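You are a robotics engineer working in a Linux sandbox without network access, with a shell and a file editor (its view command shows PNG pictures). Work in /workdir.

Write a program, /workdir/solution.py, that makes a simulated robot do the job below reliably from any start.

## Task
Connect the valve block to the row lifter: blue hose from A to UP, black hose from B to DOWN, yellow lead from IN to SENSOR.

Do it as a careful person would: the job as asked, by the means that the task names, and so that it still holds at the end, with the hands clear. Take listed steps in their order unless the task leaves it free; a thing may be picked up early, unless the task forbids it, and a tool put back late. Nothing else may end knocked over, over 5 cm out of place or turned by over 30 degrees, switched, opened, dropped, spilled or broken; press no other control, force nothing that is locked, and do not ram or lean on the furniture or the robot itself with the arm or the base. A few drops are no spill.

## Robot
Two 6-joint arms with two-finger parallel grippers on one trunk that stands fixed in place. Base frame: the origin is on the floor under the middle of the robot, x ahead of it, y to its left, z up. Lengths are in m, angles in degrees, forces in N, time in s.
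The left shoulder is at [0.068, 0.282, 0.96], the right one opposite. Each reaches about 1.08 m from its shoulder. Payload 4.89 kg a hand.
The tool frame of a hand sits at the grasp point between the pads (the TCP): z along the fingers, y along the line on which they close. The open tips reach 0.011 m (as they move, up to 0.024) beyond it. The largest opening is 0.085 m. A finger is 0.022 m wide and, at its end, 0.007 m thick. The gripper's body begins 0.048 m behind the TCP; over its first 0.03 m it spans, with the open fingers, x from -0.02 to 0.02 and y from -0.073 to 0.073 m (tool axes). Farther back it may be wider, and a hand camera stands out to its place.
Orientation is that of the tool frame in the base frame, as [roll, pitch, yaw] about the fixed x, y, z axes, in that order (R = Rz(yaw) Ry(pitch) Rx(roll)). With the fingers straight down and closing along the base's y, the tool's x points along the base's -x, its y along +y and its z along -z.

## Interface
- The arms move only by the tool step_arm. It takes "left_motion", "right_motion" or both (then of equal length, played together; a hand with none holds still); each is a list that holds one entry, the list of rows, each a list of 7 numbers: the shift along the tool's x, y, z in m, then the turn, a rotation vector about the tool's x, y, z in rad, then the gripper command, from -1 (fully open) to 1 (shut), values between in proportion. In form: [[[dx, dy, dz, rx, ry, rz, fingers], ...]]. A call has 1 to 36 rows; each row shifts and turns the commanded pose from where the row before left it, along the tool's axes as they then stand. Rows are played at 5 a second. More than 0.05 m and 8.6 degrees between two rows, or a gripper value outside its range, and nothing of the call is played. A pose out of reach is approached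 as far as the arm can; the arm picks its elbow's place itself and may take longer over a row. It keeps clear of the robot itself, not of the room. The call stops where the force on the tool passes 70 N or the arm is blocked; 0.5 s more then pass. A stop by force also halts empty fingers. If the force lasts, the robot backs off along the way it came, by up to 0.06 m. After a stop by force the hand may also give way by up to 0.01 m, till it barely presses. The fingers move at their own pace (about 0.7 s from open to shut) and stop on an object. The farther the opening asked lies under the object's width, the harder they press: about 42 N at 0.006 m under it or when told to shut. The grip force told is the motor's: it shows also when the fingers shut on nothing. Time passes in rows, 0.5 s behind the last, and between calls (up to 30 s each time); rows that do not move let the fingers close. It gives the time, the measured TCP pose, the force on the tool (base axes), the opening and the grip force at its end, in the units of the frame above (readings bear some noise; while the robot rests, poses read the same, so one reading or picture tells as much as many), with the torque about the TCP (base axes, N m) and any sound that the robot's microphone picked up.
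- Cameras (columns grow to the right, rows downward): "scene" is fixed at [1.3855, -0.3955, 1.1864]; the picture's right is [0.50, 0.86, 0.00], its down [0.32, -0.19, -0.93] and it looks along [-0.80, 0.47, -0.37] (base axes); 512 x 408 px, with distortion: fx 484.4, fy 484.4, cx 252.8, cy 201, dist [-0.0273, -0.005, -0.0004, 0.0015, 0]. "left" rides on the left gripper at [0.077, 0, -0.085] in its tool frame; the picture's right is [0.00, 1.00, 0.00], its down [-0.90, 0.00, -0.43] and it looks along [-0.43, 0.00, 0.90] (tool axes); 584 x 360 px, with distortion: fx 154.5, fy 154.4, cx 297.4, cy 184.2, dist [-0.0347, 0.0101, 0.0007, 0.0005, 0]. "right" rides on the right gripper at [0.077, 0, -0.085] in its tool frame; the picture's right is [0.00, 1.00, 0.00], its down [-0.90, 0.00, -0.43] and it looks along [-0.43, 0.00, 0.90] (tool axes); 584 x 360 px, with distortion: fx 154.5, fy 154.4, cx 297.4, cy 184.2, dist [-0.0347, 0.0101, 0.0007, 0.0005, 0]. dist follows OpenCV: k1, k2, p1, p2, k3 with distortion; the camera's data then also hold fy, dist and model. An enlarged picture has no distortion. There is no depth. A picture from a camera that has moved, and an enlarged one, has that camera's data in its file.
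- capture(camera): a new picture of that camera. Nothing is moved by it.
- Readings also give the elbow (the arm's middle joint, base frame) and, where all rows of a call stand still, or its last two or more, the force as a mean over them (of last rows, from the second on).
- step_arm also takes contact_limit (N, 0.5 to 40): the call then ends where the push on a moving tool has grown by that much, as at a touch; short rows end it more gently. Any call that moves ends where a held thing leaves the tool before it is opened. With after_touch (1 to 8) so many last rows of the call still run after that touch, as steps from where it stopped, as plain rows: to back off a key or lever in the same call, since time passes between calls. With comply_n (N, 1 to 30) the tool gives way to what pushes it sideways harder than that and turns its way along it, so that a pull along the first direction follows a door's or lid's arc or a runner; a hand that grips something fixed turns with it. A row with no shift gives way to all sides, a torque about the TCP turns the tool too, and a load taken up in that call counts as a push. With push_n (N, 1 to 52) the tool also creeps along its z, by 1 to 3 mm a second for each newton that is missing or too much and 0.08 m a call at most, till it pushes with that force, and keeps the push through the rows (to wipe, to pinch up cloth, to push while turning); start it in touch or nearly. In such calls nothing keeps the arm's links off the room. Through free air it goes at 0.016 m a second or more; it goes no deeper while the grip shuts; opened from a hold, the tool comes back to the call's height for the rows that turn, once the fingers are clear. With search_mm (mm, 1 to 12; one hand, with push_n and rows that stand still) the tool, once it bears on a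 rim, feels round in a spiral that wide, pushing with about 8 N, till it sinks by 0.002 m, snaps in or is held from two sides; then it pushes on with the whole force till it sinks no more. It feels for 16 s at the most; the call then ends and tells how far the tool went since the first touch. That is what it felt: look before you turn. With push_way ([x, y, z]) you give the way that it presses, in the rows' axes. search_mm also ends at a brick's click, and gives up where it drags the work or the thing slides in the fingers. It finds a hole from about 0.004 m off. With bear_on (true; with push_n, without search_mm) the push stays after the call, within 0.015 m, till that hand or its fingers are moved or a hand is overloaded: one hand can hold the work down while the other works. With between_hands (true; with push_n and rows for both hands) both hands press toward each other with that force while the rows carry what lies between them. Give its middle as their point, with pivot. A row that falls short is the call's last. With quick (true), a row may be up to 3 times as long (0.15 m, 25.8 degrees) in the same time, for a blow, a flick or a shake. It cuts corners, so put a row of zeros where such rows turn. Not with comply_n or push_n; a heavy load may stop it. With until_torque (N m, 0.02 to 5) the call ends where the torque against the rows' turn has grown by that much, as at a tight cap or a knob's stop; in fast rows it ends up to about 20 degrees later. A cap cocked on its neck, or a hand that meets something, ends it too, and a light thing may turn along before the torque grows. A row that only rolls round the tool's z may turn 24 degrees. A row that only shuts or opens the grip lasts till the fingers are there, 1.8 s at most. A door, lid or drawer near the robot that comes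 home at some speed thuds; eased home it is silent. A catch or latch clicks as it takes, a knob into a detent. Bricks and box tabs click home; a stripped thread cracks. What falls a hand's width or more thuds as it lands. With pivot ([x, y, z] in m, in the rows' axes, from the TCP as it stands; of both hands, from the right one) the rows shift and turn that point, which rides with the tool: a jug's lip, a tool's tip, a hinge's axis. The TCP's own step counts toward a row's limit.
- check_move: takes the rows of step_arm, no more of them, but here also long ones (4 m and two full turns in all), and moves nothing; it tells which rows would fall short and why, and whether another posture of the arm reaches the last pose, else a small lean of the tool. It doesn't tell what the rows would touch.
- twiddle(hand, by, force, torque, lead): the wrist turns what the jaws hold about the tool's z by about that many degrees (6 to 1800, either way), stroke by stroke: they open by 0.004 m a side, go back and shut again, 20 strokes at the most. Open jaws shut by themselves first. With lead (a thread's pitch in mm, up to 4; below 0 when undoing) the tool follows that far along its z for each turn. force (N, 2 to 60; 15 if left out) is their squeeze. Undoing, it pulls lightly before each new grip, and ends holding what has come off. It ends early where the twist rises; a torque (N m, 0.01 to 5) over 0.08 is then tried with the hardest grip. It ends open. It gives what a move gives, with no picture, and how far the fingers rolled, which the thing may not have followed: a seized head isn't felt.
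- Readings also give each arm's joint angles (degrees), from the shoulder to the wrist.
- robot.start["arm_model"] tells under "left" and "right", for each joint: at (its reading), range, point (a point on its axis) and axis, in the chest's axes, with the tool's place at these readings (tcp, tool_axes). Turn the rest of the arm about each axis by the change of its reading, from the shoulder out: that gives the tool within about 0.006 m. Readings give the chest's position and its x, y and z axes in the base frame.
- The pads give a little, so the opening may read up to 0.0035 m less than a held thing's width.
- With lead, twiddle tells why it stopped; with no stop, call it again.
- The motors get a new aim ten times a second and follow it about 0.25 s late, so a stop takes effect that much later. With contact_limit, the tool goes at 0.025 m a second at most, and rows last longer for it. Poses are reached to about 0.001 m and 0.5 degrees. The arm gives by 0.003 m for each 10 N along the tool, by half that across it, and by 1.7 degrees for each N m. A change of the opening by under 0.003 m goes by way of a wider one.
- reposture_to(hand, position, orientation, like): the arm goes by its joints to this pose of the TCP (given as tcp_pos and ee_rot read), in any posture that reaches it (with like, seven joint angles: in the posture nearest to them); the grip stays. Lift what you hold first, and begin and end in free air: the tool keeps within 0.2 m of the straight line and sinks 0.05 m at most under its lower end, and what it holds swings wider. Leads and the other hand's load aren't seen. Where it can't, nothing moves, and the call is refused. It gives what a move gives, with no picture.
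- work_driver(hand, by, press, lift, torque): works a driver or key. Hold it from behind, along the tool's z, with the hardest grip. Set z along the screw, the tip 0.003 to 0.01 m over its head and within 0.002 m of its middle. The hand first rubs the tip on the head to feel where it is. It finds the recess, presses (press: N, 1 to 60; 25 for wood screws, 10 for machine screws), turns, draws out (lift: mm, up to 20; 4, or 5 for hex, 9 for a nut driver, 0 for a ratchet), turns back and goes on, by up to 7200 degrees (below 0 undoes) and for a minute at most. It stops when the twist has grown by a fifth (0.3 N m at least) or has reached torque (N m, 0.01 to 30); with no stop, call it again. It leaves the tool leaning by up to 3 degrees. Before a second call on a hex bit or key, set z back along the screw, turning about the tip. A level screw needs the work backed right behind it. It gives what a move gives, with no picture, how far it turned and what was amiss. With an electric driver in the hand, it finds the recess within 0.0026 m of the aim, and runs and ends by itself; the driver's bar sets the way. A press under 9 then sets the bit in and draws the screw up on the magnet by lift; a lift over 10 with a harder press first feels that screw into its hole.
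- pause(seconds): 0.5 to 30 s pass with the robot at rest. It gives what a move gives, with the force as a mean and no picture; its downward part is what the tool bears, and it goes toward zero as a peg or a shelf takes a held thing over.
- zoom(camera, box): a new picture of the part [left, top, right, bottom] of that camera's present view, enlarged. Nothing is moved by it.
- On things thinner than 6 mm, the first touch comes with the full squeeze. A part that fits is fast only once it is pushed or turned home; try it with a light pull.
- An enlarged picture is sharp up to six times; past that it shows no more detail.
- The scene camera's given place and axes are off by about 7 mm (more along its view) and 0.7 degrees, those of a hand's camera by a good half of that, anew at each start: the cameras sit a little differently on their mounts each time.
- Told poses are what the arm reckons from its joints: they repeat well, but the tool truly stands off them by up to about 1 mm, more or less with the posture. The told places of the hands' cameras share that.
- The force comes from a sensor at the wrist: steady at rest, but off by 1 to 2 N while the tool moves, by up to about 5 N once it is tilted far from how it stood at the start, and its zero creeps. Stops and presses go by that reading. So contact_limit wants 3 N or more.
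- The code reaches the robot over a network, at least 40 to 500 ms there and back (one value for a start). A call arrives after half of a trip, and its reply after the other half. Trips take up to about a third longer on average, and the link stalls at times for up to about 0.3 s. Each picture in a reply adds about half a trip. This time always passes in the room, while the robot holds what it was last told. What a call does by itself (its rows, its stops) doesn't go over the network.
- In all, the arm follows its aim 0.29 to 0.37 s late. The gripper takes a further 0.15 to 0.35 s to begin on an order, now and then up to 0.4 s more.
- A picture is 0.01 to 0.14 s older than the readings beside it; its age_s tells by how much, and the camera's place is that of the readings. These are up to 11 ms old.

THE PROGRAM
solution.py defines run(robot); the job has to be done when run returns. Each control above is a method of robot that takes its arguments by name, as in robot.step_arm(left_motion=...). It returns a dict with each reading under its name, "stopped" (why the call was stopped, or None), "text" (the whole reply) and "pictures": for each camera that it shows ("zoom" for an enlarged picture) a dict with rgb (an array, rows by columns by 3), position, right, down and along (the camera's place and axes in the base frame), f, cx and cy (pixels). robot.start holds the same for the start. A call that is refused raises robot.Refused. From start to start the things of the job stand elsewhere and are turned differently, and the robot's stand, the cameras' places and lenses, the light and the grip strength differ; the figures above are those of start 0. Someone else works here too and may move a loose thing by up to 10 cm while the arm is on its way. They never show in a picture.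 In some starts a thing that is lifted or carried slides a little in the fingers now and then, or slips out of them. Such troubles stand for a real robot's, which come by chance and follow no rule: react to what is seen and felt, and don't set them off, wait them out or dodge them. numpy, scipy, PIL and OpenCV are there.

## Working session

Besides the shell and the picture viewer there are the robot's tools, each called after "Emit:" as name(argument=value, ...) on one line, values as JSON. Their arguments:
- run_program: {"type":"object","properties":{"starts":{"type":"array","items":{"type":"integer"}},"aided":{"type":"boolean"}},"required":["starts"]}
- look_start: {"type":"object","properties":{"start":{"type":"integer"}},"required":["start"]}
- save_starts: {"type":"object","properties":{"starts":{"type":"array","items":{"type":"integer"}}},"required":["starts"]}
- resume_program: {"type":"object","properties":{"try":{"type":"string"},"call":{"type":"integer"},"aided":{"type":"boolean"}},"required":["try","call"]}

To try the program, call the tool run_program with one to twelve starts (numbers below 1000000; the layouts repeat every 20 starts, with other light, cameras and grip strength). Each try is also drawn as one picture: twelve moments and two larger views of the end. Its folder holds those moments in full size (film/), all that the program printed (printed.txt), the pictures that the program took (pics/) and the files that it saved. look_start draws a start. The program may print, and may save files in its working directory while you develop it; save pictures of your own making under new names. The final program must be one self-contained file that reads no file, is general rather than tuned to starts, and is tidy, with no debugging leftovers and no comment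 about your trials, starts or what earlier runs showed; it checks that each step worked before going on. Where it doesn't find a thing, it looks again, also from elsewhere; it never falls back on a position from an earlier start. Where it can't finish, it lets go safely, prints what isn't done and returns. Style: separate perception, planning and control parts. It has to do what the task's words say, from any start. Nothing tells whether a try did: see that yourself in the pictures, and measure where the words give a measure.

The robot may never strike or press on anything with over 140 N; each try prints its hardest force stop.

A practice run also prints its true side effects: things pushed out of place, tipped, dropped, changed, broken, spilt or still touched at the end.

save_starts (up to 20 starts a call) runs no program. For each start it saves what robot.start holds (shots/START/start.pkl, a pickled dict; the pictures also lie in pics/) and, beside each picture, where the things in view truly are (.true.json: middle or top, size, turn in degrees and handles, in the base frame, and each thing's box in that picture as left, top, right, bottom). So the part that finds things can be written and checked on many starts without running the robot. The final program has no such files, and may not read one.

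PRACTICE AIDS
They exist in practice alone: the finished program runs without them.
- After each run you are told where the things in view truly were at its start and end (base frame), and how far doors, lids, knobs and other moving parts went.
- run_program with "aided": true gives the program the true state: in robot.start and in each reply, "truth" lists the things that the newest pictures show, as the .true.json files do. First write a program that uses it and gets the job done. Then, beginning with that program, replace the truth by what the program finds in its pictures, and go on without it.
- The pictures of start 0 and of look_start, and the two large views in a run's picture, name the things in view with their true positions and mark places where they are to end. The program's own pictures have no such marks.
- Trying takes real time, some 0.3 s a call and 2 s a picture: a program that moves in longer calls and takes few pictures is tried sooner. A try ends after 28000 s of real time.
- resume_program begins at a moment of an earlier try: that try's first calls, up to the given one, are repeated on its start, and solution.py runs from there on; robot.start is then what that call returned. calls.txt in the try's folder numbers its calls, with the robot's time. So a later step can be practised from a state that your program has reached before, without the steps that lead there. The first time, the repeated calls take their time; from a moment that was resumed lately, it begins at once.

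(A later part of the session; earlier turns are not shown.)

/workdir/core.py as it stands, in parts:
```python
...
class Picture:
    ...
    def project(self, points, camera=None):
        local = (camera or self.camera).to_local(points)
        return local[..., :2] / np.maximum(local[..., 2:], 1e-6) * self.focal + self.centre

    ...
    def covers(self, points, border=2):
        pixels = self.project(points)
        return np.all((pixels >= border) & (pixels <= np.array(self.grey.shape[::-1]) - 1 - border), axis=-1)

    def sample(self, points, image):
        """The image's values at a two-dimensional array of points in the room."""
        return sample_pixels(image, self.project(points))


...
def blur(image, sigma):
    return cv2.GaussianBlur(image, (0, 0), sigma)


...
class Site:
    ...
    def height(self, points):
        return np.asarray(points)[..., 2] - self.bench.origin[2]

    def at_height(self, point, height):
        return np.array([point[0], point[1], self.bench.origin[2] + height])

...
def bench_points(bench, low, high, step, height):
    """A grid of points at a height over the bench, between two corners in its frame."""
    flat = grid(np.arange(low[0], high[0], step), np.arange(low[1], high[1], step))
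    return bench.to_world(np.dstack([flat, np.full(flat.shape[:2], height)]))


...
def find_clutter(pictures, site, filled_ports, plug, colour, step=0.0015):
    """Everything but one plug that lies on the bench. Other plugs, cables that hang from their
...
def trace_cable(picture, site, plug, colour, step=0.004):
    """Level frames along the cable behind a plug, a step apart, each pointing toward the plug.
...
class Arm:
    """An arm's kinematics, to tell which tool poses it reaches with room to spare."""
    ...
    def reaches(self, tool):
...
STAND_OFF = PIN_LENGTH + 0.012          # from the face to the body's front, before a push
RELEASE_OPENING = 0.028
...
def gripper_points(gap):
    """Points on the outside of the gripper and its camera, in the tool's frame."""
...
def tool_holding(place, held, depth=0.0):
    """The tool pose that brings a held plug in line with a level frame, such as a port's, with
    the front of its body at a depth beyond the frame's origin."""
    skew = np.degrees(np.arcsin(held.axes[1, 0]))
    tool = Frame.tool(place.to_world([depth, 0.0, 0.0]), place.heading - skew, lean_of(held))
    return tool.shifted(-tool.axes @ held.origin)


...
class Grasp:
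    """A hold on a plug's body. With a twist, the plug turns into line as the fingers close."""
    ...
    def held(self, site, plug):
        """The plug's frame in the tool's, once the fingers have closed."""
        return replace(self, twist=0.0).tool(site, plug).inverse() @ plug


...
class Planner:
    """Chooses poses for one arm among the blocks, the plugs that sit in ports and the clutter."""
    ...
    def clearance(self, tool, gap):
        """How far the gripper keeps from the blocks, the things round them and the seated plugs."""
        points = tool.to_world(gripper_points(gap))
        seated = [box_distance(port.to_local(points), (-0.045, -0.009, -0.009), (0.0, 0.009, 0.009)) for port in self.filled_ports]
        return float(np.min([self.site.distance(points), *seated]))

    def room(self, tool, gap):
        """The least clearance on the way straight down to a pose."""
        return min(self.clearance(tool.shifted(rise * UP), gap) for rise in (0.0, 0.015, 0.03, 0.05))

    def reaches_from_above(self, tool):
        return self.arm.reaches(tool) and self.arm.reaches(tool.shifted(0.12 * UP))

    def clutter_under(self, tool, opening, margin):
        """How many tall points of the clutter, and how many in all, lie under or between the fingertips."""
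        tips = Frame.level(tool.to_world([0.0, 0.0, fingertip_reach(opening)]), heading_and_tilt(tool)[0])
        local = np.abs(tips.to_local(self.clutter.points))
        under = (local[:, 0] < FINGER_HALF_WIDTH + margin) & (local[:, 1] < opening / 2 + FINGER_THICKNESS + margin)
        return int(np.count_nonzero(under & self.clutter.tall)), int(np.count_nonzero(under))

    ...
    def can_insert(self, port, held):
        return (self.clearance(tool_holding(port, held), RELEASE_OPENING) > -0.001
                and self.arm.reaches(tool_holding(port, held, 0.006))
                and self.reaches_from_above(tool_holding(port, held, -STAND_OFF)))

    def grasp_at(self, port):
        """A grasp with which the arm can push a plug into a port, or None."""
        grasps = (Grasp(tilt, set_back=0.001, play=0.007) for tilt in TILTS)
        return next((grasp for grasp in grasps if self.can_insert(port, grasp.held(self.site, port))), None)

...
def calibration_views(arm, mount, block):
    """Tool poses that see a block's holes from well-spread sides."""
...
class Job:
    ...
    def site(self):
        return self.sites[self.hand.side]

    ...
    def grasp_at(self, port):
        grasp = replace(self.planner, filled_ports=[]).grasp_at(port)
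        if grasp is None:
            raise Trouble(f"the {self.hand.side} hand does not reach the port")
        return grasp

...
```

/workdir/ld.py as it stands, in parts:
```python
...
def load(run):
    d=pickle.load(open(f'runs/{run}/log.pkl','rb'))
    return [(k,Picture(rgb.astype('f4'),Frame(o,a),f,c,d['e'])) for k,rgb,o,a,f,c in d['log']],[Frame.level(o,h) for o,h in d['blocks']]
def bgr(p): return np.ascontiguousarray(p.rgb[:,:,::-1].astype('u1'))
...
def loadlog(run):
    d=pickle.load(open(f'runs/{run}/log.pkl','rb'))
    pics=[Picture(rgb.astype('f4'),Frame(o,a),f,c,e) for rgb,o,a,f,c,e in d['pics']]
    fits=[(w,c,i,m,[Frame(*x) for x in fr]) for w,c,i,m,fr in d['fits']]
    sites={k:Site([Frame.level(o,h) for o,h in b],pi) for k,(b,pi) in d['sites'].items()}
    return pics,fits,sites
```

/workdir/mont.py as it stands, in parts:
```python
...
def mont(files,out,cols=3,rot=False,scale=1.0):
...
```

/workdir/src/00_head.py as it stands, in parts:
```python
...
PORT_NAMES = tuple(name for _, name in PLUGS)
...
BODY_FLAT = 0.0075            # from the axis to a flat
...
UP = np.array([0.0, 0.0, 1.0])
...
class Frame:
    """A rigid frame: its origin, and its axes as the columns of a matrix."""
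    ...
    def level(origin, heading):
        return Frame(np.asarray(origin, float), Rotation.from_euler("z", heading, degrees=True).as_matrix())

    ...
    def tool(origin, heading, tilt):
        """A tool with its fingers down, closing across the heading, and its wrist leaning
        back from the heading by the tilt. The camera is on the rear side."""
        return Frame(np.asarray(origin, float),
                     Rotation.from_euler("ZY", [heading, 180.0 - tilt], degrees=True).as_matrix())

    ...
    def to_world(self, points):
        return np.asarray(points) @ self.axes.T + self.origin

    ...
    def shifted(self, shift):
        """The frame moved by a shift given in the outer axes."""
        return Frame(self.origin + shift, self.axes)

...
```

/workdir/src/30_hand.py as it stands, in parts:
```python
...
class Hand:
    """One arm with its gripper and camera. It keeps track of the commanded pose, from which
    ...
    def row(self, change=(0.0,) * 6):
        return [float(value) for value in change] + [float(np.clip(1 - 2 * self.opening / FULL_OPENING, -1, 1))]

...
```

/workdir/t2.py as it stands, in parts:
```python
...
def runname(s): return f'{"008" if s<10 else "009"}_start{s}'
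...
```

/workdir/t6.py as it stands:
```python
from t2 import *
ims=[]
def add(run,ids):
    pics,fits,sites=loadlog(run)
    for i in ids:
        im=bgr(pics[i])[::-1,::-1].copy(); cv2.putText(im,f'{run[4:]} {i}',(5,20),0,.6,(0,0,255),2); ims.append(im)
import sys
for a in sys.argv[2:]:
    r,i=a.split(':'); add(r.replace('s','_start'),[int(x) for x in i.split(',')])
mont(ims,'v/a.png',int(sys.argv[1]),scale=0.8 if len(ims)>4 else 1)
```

View /workdir/v/a.png

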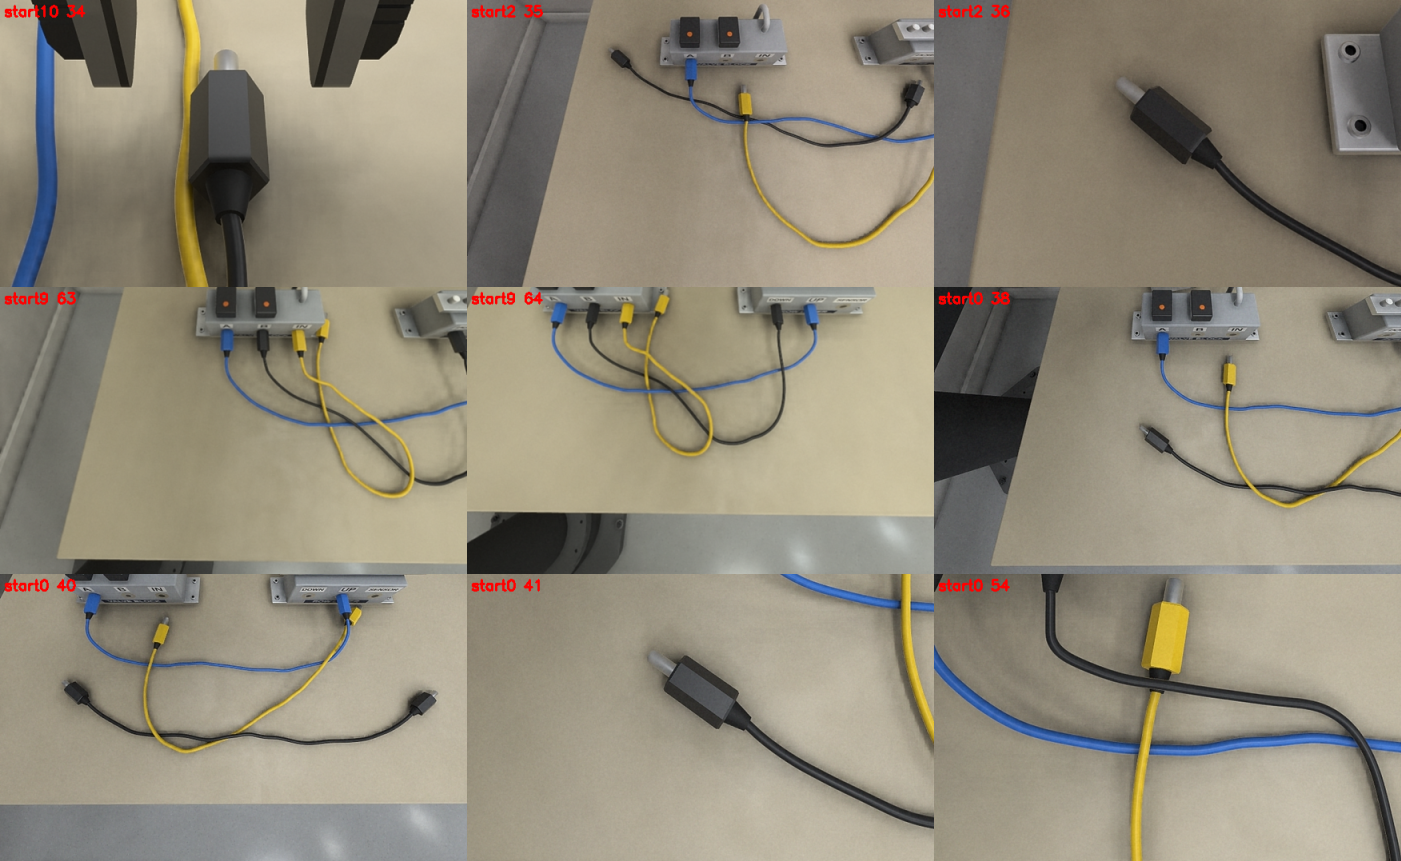

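```bash
cd /workdir && cat > t7.py <<'EOF'
from t2 import *
import glob
def ratio_of(picture,bench):
    points = bench_points(bench, (-0.2, -0.4), (-0.02, 0.4), 0.004, 0.0)
    smooth = blur(picture.rgb, 0.7)
    seen = picture.sample(points, smooth)[picture.covers(points)]
    if len(seen) < 100: seen = smooth.reshape(-1, 3)
    ref=np.median(seen[seen.sum(axis=1) >= np.median(seen.sum(axis=1))], axis=0)
    return (smooth + 4) / (ref + 4),ref
for run in sorted(glob.glob('runs/01[12]_*')):
    run=run[5:]; pics,fits,sites=loadlog(run); site=sites['right']; row={}
    for w,c,i,m,fr in fits:
        if c=='black' and m>0.5 and w in('inspect','pick_up','see_in_port'):
            r,ref=ratio_of(pics[i],site.bench); pl=fr[2]
            P=pl.to_world([[(x,0,0) for x in np.linspace(-.024,-.004,10)]])+BODY_FLAT*UP
            v=np.median(pics[i].sample(P,r.astype('f4'))[0],axis=0)
            S=np.array([[site.at_height(q,0) for q in pl.to_world([(x,y,0) for x in np.linspace(-.024,-.004,5) for y in(-.014,.014)])]])
            s=pics[i].sample(S,r.astype('f4'))[0]; s=s[np.argsort(s[:,1])[2]]
            bl=lambda v:(v[2]-v[0])/(v[2]+v[0]+.25)
            row.setdefault(w,[]).append((v[1],bl(v),s[1],bl(s)))
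    print(run,np.round(ref),*[f"{k[:4]} top max {np.max(a,0)[0]:.2f} bl {np.mean(a,0)[1]:.2f} sh {np.min(a,0)[2]:.2f} bl {np.median(a,0)[3]:.2f} |" for k,a in row.items()])
EOF
python3 t7.py
```

```text
011_start4 [150. 132. 107.] insp top max 0.45 bl 0.08 sh 0.63 bl -0.01 | pick top max 0.33 bl 0.07 sh 0.49 bl -0.01 | see_ top max 0.32 bl 0.08 sh 0.62 bl 0.01 |
011_start6 [103. 101.  87.] insp top max 0.34 bl 0.09 sh 0.56 bl -0.01 | pick top max 0.35 bl 0.08 sh 0.54 bl -0.17 | see_ top max 0.32 bl 0.09 sh 0.66 bl -0.00 |
012_start0 [127. 121. 104.] insp top max 0.34 bl 0.08 sh 0.78 bl -0.01 | pick top max 0.29 bl 0.06 sh 0.53 bl -0.01 | see_ top max 0.36 bl 0.08 sh 0.66 bl 0.00 |
012_start1 [161. 141. 111.] insp top max 0.41 bl 0.08 sh 0.66 bl -0.00 | pick top max 0.37 bl 0.07 sh 0.51 bl -0.01 | see_ top max 0.32 bl 0.07 sh 0.61 bl 0.01 |
012_start10 [152. 144. 119.] insp top max 0.44 bl 0.08 sh 0.57 bl -0.00 | pick top max 0.48 bl 0.08 sh 0.43 bl 0.00 | see_ top max 0.36 bl 0.09 sh 0.64 bl 0.00 |
012_start11 [165. 155. 137.] insp top max 0.45 bl 0.08 sh 0.65 bl -0.01 | pick top max 0.34 bl 0.07 sh 0.53 bl -0.00 | see_ top max 0.31 bl 0.10 sh 0.61 bl 0.00 |
012_start12 [153. 136. 113.] insp top max 0.36 bl 0.08 sh 0.57 bl -0.00 | pick top max 0.34 bl 0.08 sh 0.51 bl 0.00 | see_ top max 0.33 bl 0.08 sh 0.63 bl 0.01 |
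012_start13 [180. 167. 143.] insp top max 0.39 bl 0.08 sh 0.69 bl -0.01 | pick top max 0.34 bl 0.07 sh 0.60 bl -0.01 | see_ top max 0.33 bl 0.07 sh 0.64 bl -0.00 |
012_start2 [128. 119. 102.] insp top max 0.40 bl 0.09 sh 0.51 bl -0.00 | pick top max 0.34 bl 0.08 sh 0.48 bl -0.01 | see_ top max 0.30 bl 0.07 sh 0.67 bl 0.00 |
012_start3 [174. 166. 139.] insp top max 0.39 bl 0.08 sh 0.56 bl -0.00 | pick top max 0.35 bl 0.07 sh 0.51 bl -0.01 | see_ top max 0.33 bl 0.09 sh 0.64 bl 0.01 |
012_start5 [154. 154. 130.] insp top max 0.35 bl 0.08 sh 0.62 bl -0.02 | pick top max 0.39 bl 0.08 sh 0.58 bl -0.02 | see_ top max 0.31 bl 0.08 sh 0.57 bl 0.00 |
012_start7 [147. 130. 104.] insp top max 0.36 bl 0.08 sh 0.66 bl -0.01 | pick top max 0.32 bl 0.07 sh 0.55 bl -0.01 | see_ top max 0.30 bl 0.08 sh 0.59 bl 0.01 |
012_start8 [129. 120. 103.] insp top max 0.35 bl 0.09 sh 0.58 bl -0.01 | pick top max 0.34 bl 0.08 sh 0.54 bl -0.01 | see_ top max 0.33 bl 0.09 sh 0.63 bl 0.01 |
012_start9 [134. 126. 102.] insp top max 0.41 bl 0.08 sh 0.63 bl -0.01 | pick top max 0.30 bl 0.08 sh 0.51 bl 0.00 | see_ top max 0.33 bl 0.09 sh 0.63 bl 0.01 |
```

```bash
cd /workdir && grep -A75 -m1 "PLUG_IN \['yellow', 'IN" runs/012_start9/log.txt | cut -c1-130 | grep -v 'see_held\|n=3 \[\]' | head -42; grep -B1 -A30 MAKE_ROOM runs/012_start9/log.txt | grep -v '  t=' | cut -c1-120 | head -14
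```

```text
PLUG_IN ['yellow', 'IN']
LOCATE ['yellow']
  t=461.0 r n=4 [] [-27.3, -109.3, 135.6] h=3.5 t=15.5 F=[-0.1, 0.0, -0.4] gap=0.028 miss=0.8  
  t=466.1 r n=11 [] [-13.3, 200.5, 257.1] h=0.2 t=-0.2 F=[-0.3, -0.4, -0.4] gap=0.0853 miss=1.4  
   find yellow pic 44 []
  t=472.0 r n=12 [] [-13.5, -199.6, 255.0] h=-0.2 t=0.1 F=[-0.1, -0.6, 0.0] gap=0.0853 miss=1.3  
   find yellow pic 45 ['B(-13,-176,7.5 h25)']
  t=477.3 r n=8 [] [-52.2, 0.7, 255.6] h=-0.2 t=-0.1 F=[-0.6, -0.6, -0.2] gap=0.0853 miss=0.6  
   find yellow pic 46 ['B(-12,-183,7.5 h15)']
  t=481.6 r n=11 [] [47.1, 331.6, 254.5] h=-0.2 t=-0.1 F=[-0.6, -0.9, 0.0] gap=0.0853 miss=1.5  
   find yellow pic 47 []
  t=487.0 r n=10 [] [-121.7, 100.0, 255.2] h=0.3 t=0.2 F=[-0.4, -0.5, -0.2] gap=0.0853 miss=1.5  
   find yellow pic 48 []
  t=491.9 r n=7 [] [46.9, 80.5, 254.8] h=-0.2 t=-0.0 F=[-0.6, -0.9, 0.5] gap=0.0853 miss=1.2  
   find yellow pic 49 []
  t=497.5 r n=10 [] [51.3, -181.9, 140.7] h=-0.2 t=-0.0 F=[-0.1, -0.4, -0.3] gap=0.0853 miss=0.6  
   find yellow pic 50 ['B(-15,-178,7.5 h25)']
   fit inspect yellow pic50 m=0.68 B(-13,-178,7.7 h23) | vs guess [1.5, -0.9, 0.2] [-0.3, -2.6, -2.1]
   plan grasp None 0.0s
   plan grasp None 0.0s
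PULL_FREE ['yellow']
  t=501.3 r n=6 [] [-33.1, -229.8, 215.8] h=-0.2 t=-0.0 F=[-0.2, -0.6, 0.3] gap=0.0853 miss=0.3  
   trace pic 51 76
   plan pull ['B(-87,-197,25.2 h171)', 'B(-157,-207,37.2 h-172)'] 1.0s
  t=506.3 r n=8 [] [-87.4, -197.6, 40.9] h=-9.4 t=4.8 F=[-0.4, -0.1, -0.1] gap=0.0175 miss=0.8  
  t=511.1 r n=12 ['cont'] [-87.1, -197.1, 24.7] h=-9.4 t=4.8 F=[0.1, -0.4, 0.6] gap=0.0175 miss=0.0 stopped in row 11 (right hand)
  t=514.7 r n=1 [] [-87.0, -197.0, 24.8] h=-9.4 t=4.8 F=[-0.6, -0.5, 0.1] gap=0.0027 miss=0.4  
  t=519.8 r n=20 ['cont'] [-157.4, -207.0, 37.1] h=7.4 t=4.9 F=[-0.2, -0.1, 0.1] gap=0.0027 miss=0.2  
LET_GO []
  t=521.7 r n=1 [] [-157.4, -207.0, 37.1] h=7.4 t=4.9 F=[-0.0, -0.3, 0.2] gap=0.028 miss=0.2  
  t=523.8 r n=5 [] [-160.2, -207.4, 67.3] h=7.4 t=4.9 F=[-0.2, -0.5, -0.8] gap=0.028 miss=0.4  
  -> plug_in False
PLUG_IN ['yellow', 'IN']
LOCATE ['yellow']
  t=525.9 r n=5 [] [-160.2, -207.4, 135.3] h=7.4 t=4.9 F=[-0.1, -0.7, -0.2] gap=0.028 miss=0.4  
  t=529.8 r n=14 [] [-12.1, 200.8, 255.9] h=-0.2 t=0.0 F=[-0.5, -0.9, 0.6] gap=0.0853 miss=0.6  
   find yellow pic 52 []
  t=534.1 r n=12 [] [-12.5, -199.4, 256.0] h=-0.2 t=0.0 F=[-0.1, -0.7, -0.2] gap=0.0853 miss=0.3  
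   find yellow pic 53 ['B(-81,-199,7.5 h15)']
  t=537.6 r n=8 [] [-52.6, 0.8, 256.3] h=-0.2 t=0.0 F=[-0.4, -0.6, -0.5] gap=0.0853 miss=0.4  
   find yellow pic 54 ['B(-81,-198,7.5 h15)']
  t=541.7 r n=11 [] [47.6, 331.1, 255.5] h=-0.2 t=0.0 F=[-0.8, -0.6, -0.2] gap=0.0853 miss=0.5  
   adjust 24 [-3.7 -1.9 -5.5 -3.   3.4 -4.9] ['[586.7, 113.7, 757.6] [0.0, 0.0, 45.3]', '[813.1, -112.1, 757.5] [0.0, 0.
MAKE_ROOM []
   find yellow pic 9 ['B(-40,242,7.5 h55)']
   find yellow pic 10 ['B(-31,-249,7.5 h-55)', 'B(-39,243,7.5 h55)']
   find yellow pic 11 ['B(-33,-247,7.5 h-55)']
   plan is_hemmed_in True 0.0s
   plan place_near B(-25,80,7.5 h0) 1.1s
   find yellow pic 12 ['B(-40,243,7.5 h55)']
   fit inspect yellow pic12 m=0.67 B(-41,243,7.4 h57) | vs guess [-0.3, 0.9, -0.1] [-0.3, -1.8, 2.4]
   plan grasp Grasp(tilt=15.0, twist=-24.0, set_back=0.0, play=0.008, tips=0.0015) 0.2s
PICK_UP ['yellow']
   fit pick_up yellow pic13 m=0.64 B(-41,244,7.0 h58) | vs guess [0.4, 0.3, -0.4] [-0.3, 0.6, 0.4]
LAY_DOWN []
CARRY []
```

```bash
cd /workdir && grep -n 'find yellow\|find black\|find blue\|PLUG_IN\|PULL\|plan pull' runs/012_start9/log.txt | cut -c1-110 | sed -n 4,30p; python3 t6.py 3 012s9:15,17,23,26,33,34,39,40,46
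```

```text
29:   find yellow pic 12 ['B(-40,243,7.5 h55)']
53:   find yellow pic 14 ['B(-26,73,7.5 h-25)']
54:   find yellow pic 15 ['B(-28,72,7.5 h-25)', 'B(-33,-240,7.5 h-65)']
55:   find yellow pic 16 ['B(-36,-238,7.5 h-65)', 'B(-30,74,7.5 h-25)']
57:   find black pic 14 ['B(-36,154,7.5 h65)', 'B(-241,401,7.5 h175)']
58:   find black pic 15 ['B(-35,152,7.5 h65)', 'B(20,-332,7.5 h-45)']
59:   find black pic 16 ['B(19,-334,7.5 h-45)', 'B(-245,-69,7.5 h25)']
61:   find black pic 14 ['B(-36,154,7.5 h65)', 'B(-241,401,7.5 h175)']
62:   find black pic 15 ['B(-35,152,7.5 h65)', 'B(20,-332,7.5 h-45)']
63:   find black pic 16 ['B(19,-334,7.5 h-45)', 'B(-245,-69,7.5 h25)']
65:PLUG_IN ['blue', 'A']
69:   find blue pic 17 ['B(-95,319,7.5 h65)']
72:   find blue pic 18 ['B(-90,319,7.5 h55)']
114:PLUG_IN ['blue', 'UP']
120:   find blue pic 22 ['B(-53,-168,7.5 h-55)']
123:   find blue pic 23 ['B(-51,-163,7.5 h-45)']
138:PLUG_IN ['blue', 'UP']
142:   find blue pic 25 ['B(-43,-167,7.5 h-35)']
144:   find blue pic 26 ['B(-44,-165,7.5 h-35)']
148:PULL_FREE ['blue']
151:   plan pull ['B(-124,-24,25.2 h108)', 'B(-143,19,37.2 h113)'] 0.8s
162:PLUG_IN ['blue', 'UP']
166:   find blue pic 28 ['B(-58,-129,7.5 h-45)']
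169:   find blue pic 29 ['B(-59,-129,7.5 h-45)']
209:PLUG_IN ['black', 'B']
214:   find black pic 33 ['B(-39,101,7.5 h75)', 'B(-249,355,7.5 h5)']
217:   find black pic 34 []
```

View /workdir/v/a.png

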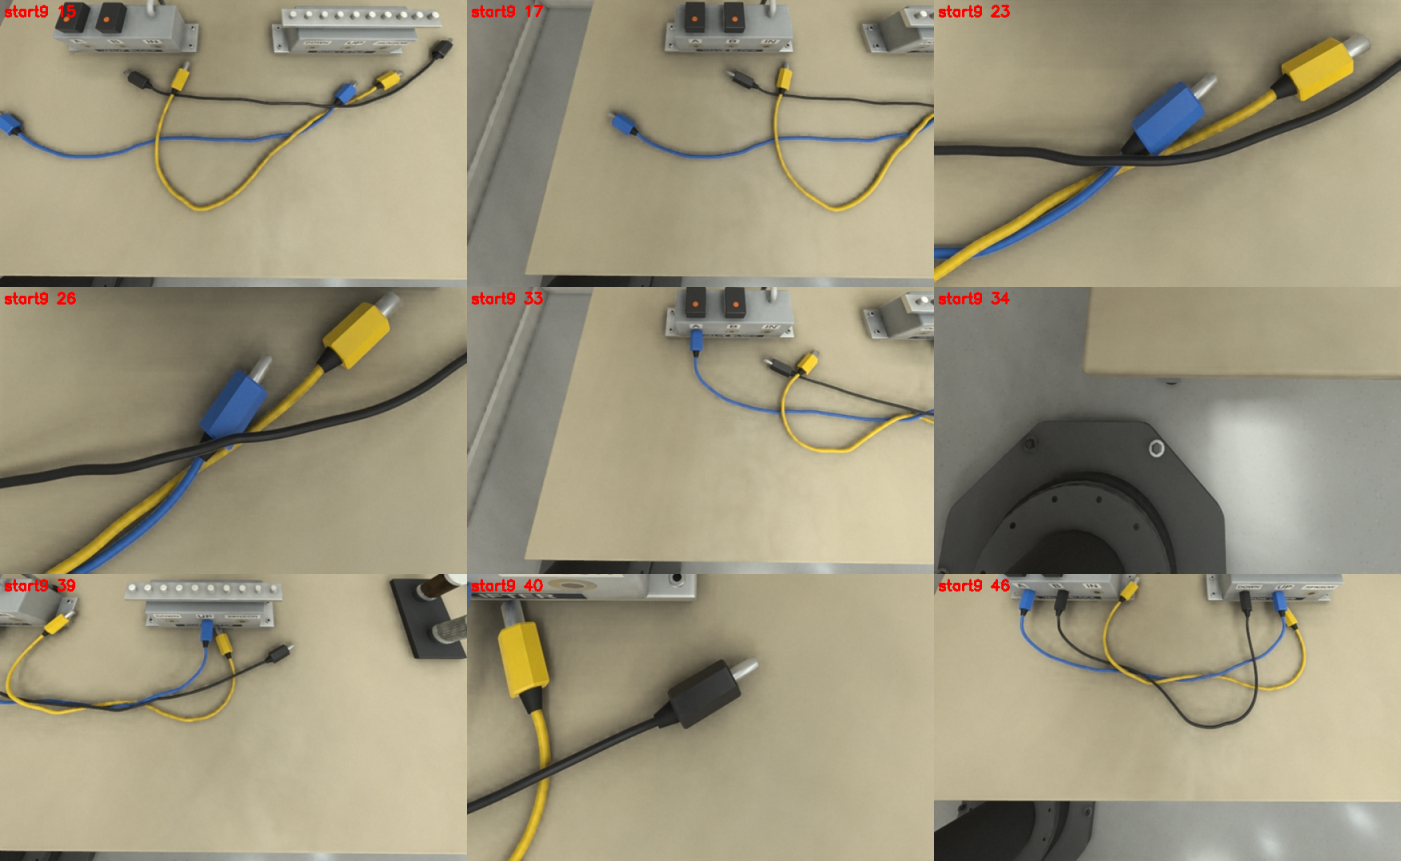

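```bash
cd /workdir && cat > t8.py <<'EOF'
from t2 import *
import pickle
st=pickle.load(open('shots/2/start.pkl','rb'))
pics,fits,sites=loadlog('012_start2'); site=sites['right']
plug=[f for f in fits if f[2]==36][0][4][2]
filled=[site.ports[n] for n in('A','UP')]
for side in('right','left'):
    pl=Planner(Arm(st,side),site,filled,find_clutter([pics[36]],site,filled,plug,'black'))
    for g in (Grasp(),Grasp(8.),Grasp(15,-24.),Grasp(15,24.),Grasp(30,24.)):
        t=g.tool(site,plug)
        print(side,g,'room',round(pl.room(t,g.opening),4),pl.clutter_under(t,g.opening,.002),pl.reaches_from_above(t),pl.can_insert(site.ports['B'],g.held(site,plug)))
cable=trace_cable(pics[37],site,plug,'black'); print(len(cable))
im=bgr(pics[37])
for f in cable: cv2.circle(im,tuple(int(v) for v in pics[37].project(f.origin)),1,(0,0,255),-1)
cl=find_clutter([pics[37]],site,filled,plug,'black')
im2=bgr(pics[37])
for q,t in zip(pics[37].project(cl.points),cl.tall): cv2.circle(im2,tuple(int(v) for v in q),0,(0,0,255) if t else (0,255,0),-1)
mont([im,im2],'v/a.png',2,rot=True)
st=pickle.load(open('shots/0/start.pkl','rb'))
pics,fits,sites=loadlog('012_start0'); site=sites['right']
for side in('right','left'):
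    pl=Planner(Arm(st,side),site,[])
    print(side,{n:(g.tilt if (g:=pl.grasp_at(p)) else None) for n,p in site.ports.items()})
print(st['arm_model']['left']['range'],st['arm_model']['left']['at'])
for s in (1,2,4,6,8,11):
    st=pickle.load(open(f'shots/{s}/start.pkl','rb')); _,_,sites=loadlog(runname(s)); site=sites['right']
    pl=Planner(Arm(st,'left'),site,[])
    mount=Hand(type('R',(),{'start':st}),'left').mount
    print(s,{n:(g.tilt if (g:=pl.grasp_at(p)) else None) for n,p in site.ports.items()},[len(list(calibration_views(pl.arm,mount,b))) for b in site.blocks])
EOF
python3 t8.py
```

```text
right Grasp(tilt=15.0, twist=0.0, set_back=0.0, play=0.008, tips=0.0015) room -0.0128 (0, 0) True True
right Grasp(tilt=8.0, twist=0.0, set_back=0.0, play=0.008, tips=0.0015) room -0.0103 (0, 0) True True
right Grasp(tilt=15, twist=-24.0, set_back=0.0, play=0.008, tips=0.0015) room -0.0142 (0, 0) True True
right Grasp(tilt=15, twist=24.0, set_back=0.0, play=0.008, tips=0.0015) room -0.0106 (0, 0) True True
right Grasp(tilt=30, twist=24.0, set_back=0.0, play=0.008, tips=0.0015) room -0.0145 (0, 0) True True
left Grasp(tilt=15.0, twist=0.0, set_back=0.0, play=0.008, tips=0.0015) room -0.0128 (0, 0) True True
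left Grasp(tilt=8.0, twist=0.0, set_back=0.0, play=0.008, tips=0.0015) room -0.0103 (0, 0) True True
left Grasp(tilt=15, twist=-24.0, set_back=0.0, play=0.008, tips=0.0015) room -0.0142 (0, 0) True True
left Grasp(tilt=15, twist=24.0, set_back=0.0, play=0.008, tips=0.0015) room -0.0106 (0, 0) True True
left Grasp(tilt=30, twist=24.0, set_back=0.0, play=0.008, tips=0.0015) room -0.0145 (0, 0) True True
76
right {'A': 15.0, 'B': 15.0, 'IN': 15.0, 'DOWN': 15.0, 'UP': 22.0, 'SENSOR': None}
left {'A': 15.0, 'B': 15.0, 'IN': 15.0, 'DOWN': 15.0, 'UP': 15.0, 'SENSOR': None}
[[-170.0, 170.0], [-95.0, 112.0], [0.0, 0.0], [2.0, 164.0], [-66.0, 273.0], [-170.0, 170.0], [-175.0, 175.0]] [-3.24, 22.38, 0.0, 80.62, 102.98, 89.98, -3.22]
1 {'DOWN': 15.0, 'UP': 30.0, 'SENSOR': None, 'A': 15.0, 'B': 15.0, 'IN': 15.0} [2, 4]
2 {'A': 15.0, 'B': 15.0, 'IN': 15.0, 'DOWN': 15.0, 'UP': 30.0, 'SENSOR': None} [4, 2]
4 {'A': 15.0, 'B': 15.0, 'IN': 15.0, 'DOWN': 15.0, 'UP': None, 'SENSOR': None} [4, 1]
6 {'A': 15.0, 'B': 15.0, 'IN': 15.0, 'DOWN': 15.0, 'UP': 15.0, 'SENSOR': 30.0} [4, 3]
8 {'DOWN': 15.0, 'UP': 30.0, 'SENSOR': None, 'A': 15.0, 'B': 15.0, 'IN': 15.0} [2, 4]
11 {'DOWN': 30.0, 'UP': None, 'SENSOR': None, 'A': 15.0, 'B': 15.0, 'IN': 15.0} [1, 4]
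```

View /workdir/v/a.png

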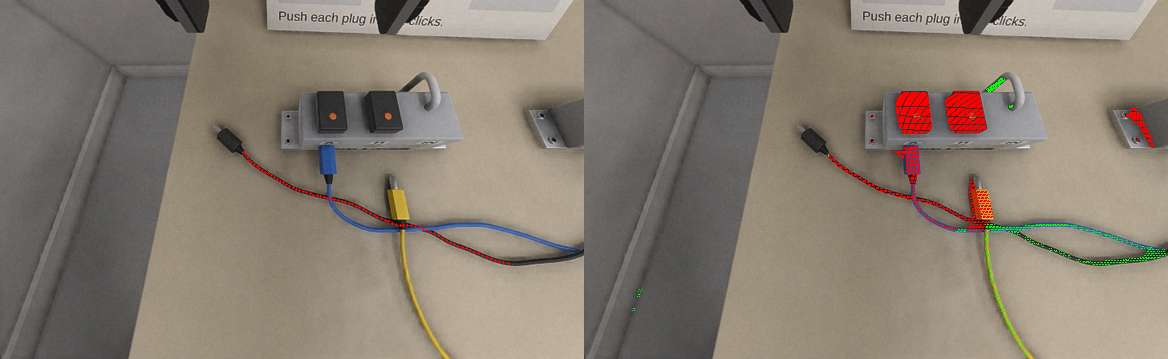

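```bash
cd /workdir && cat > t9.py <<'EOF'
from t2 import *
import pickle
st=pickle.load(open('shots/0/start.pkl','rb'))
pics,fits,sites=loadlog('012_start0'); site=sites['right']
port=site.ports['SENSOR']; print(port.origin)
for side in('right','left'):
  for margin in (10,6,3,0):
    Arm.JOINT_MARGIN=margin
    pl=Planner(Arm(st,side),site,[])
    row=[]
    for tilt in (0,8,15,22,30,38,46,54,62):
        h=Grasp(tilt).held(site,port)
        row.append(f"{tilt}:"+''.join('+' if pl.arm.reaches(t) else '-' for t in (tool_holding(port,h,0.006),tool_holding(port,h,-STAND_OFF),tool_holding(port,h,-STAND_OFF).shifted(.04*UP),tool_holding(port,h,-STAND_OFF).shifted(.12*UP))))
    print(side,margin,*row)
print([round(pl.clearance(tool_holding(port,Grasp(t).held(site,port)),RELEASE_OPENING),4) for t in (0,8,15,22,30,38,46,54,62)])
print([round(site.height(Grasp(t).tool(site,Frame.level(site.at_height(port.origin,.0075),0)).to_world(gripper_points(.03))).min(),4) for t in (0,8,15,22,30,38,46,54,62)])
print(np.round(st['arm_model']['right']['point'],3), np.round(st['arm_model']['right']['axis'],2), st['arm_model']['right']['tcp'])
for s in range(20):
    st=pickle.load(open(f'shots/{s}/start.pkl','rb')); _,_,sites=loadlog(runname(s)); site=sites['right']
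    Arm.JOINT_MARGIN=10
    pl=Planner(Arm(st,'right'),site,[])
    print(s,np.round(site.bench.origin[:2],3),[(g.tilt if (g:=pl.grasp_at(site.ports[n])) else None) for n in PORT_NAMES],end=' | ')
EOF
python3 t9.py
```

```text
[0.90333098 0.14668894 0.75788905]
right 10 0:---- 8:---- 15:---- 22:---- 30:---- 38:-++- 46:-+++ 54:++++ 62:++++
right 6 0:---- 8:---- 15:---- 22:---- 30:---- 38:-++- 46:-+++ 54:++++ 62:++++
right 3 0:---- 8:---- 15:---- 22:---- 30:---- 38:-++- 46:++++ 54:++++ 62:++++
right 0 0:---- 8:---- 15:---- 22:---- 30:---- 38:-++- 46:++++ 54:++++ 62:++++
left 10 0:++++ 8:+++- 15:+--- 22:---- 30:---- 38:---- 46:---- 54:---- 62:----
left 6 0:++++ 8:+++- 15:+--- 22:---- 30:---- 38:---- 46:---- 54:---- 62:----
left 3 0:++++ 8:+++- 15:+--- 22:---- 30:---- 38:---- 46:---- 54:---- 62:----
left 0 0:++++ 8:+++- 15:+--- 22:---- 30:---- 38:---- 46:---- 54:---- 62:----
[-0.005, 0.0012, 0.0041, 0.0042, 0.0043, 0.0043, 0.0044, 0.0044, 0.0045]
[np.float64(0.0022), np.float64(0.0022), np.float64(0.0022), np.float64(0.0022), np.float64(0.0021), np.float64(0.0021), np.float64(0.002), np.float64(-0.0108), np.float64(-0.0299)]
[[ 0.06  -0.42   0.   ]
 [ 0.025 -0.286  0.   ]
 [ 0.025 -0.286  0.   ]
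 [ 0.095 -0.404  0.423]
 [ 0.473 -0.305  0.386]
 [ 0.441 -0.182  0.386]
 [ 0.538 -0.157  0.286]] [[ 0.    0.    1.  ]
 [-0.25  0.97  0.  ]
 [ 0.    0.    0.  ]
 [-0.25  0.97  0.  ]
 [ 0.25 -0.97  0.  ]
 [-0.97 -0.25  0.  ]
 [-0.   -0.   -1.  ]] [0.5375, -0.1574, 0.1435]
0 [0.694 0.146] [15.0, 22.0, 15.0, 15.0, 15.0, None] | 1 [0.7 0. ] [15.0, 15.0, 15.0, 15.0, 15.0, 15.0] | 2 [0.737 0.037] [15.0, 15.0, 15.0, 15.0, 15.0, 15.0] | 3 [0.736 0.037] [15.0, 15.0, 15.0, 15.0, 15.0, 15.0] | 4 [ 0.666 -0.036] [15.0, 15.0, 15.0, 15.0, 15.0, 15.0] | 5 [ 0.668 -0.034] [15.0, 15.0, 15.0, 15.0, 15.0, 15.0] | 6 [0.702 0.071] [15.0, 15.0, 15.0, 15.0, 15.0, 15.0] | 7 [0.739 0.035] [15.0, 15.0, 15.0, 15.0, 15.0, 15.0] | 8 [0.737 0.037] [15.0, 15.0, 15.0, 15.0, 15.0, 15.0] | 9 [0.7   0.001] [15.0, 15.0, 15.0, 15.0, 15.0, 15.0] | 10 [0.737 0.038] [15.0, 15.0, 15.0, 15.0, 15.0, 15.0] | 11 [ 0.736 -0.035] [15.0, 15.0, 15.0, 15.0, 15.0, 15.0] | 12 [0.736 0.036] [15.0, 15.0, 15.0, 15.0, 15.0, 15.0] | 13 [0.737 0.038] [15.0, 15.0, 15.0, 15.0, 15.0, 15.0] | 14 [0.667 0.036] [15.0, 15.0, 15.0, 15.0, 15.0, 15.0] | 15 [0.736 0.036] [15.0, 15.0, 15.0, 15.0, 15.0, 15.0] | 16 [0.736 0.037] [15.0, 15.0, 15.0, 15.0, 15.0, 15.0] | 17 [0.702 0.072] [15.0, 15.0, 15.0, 15.0, 15.0, 15.0] | 18 [0.666 0.036] [15.0, 15.0, 15.0, 15.0, 15.0, 15.0] | 19 [0.738 0.035] [15.0, 15.0, 15.0, 15.0, 15.0, 15.0] | 
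```

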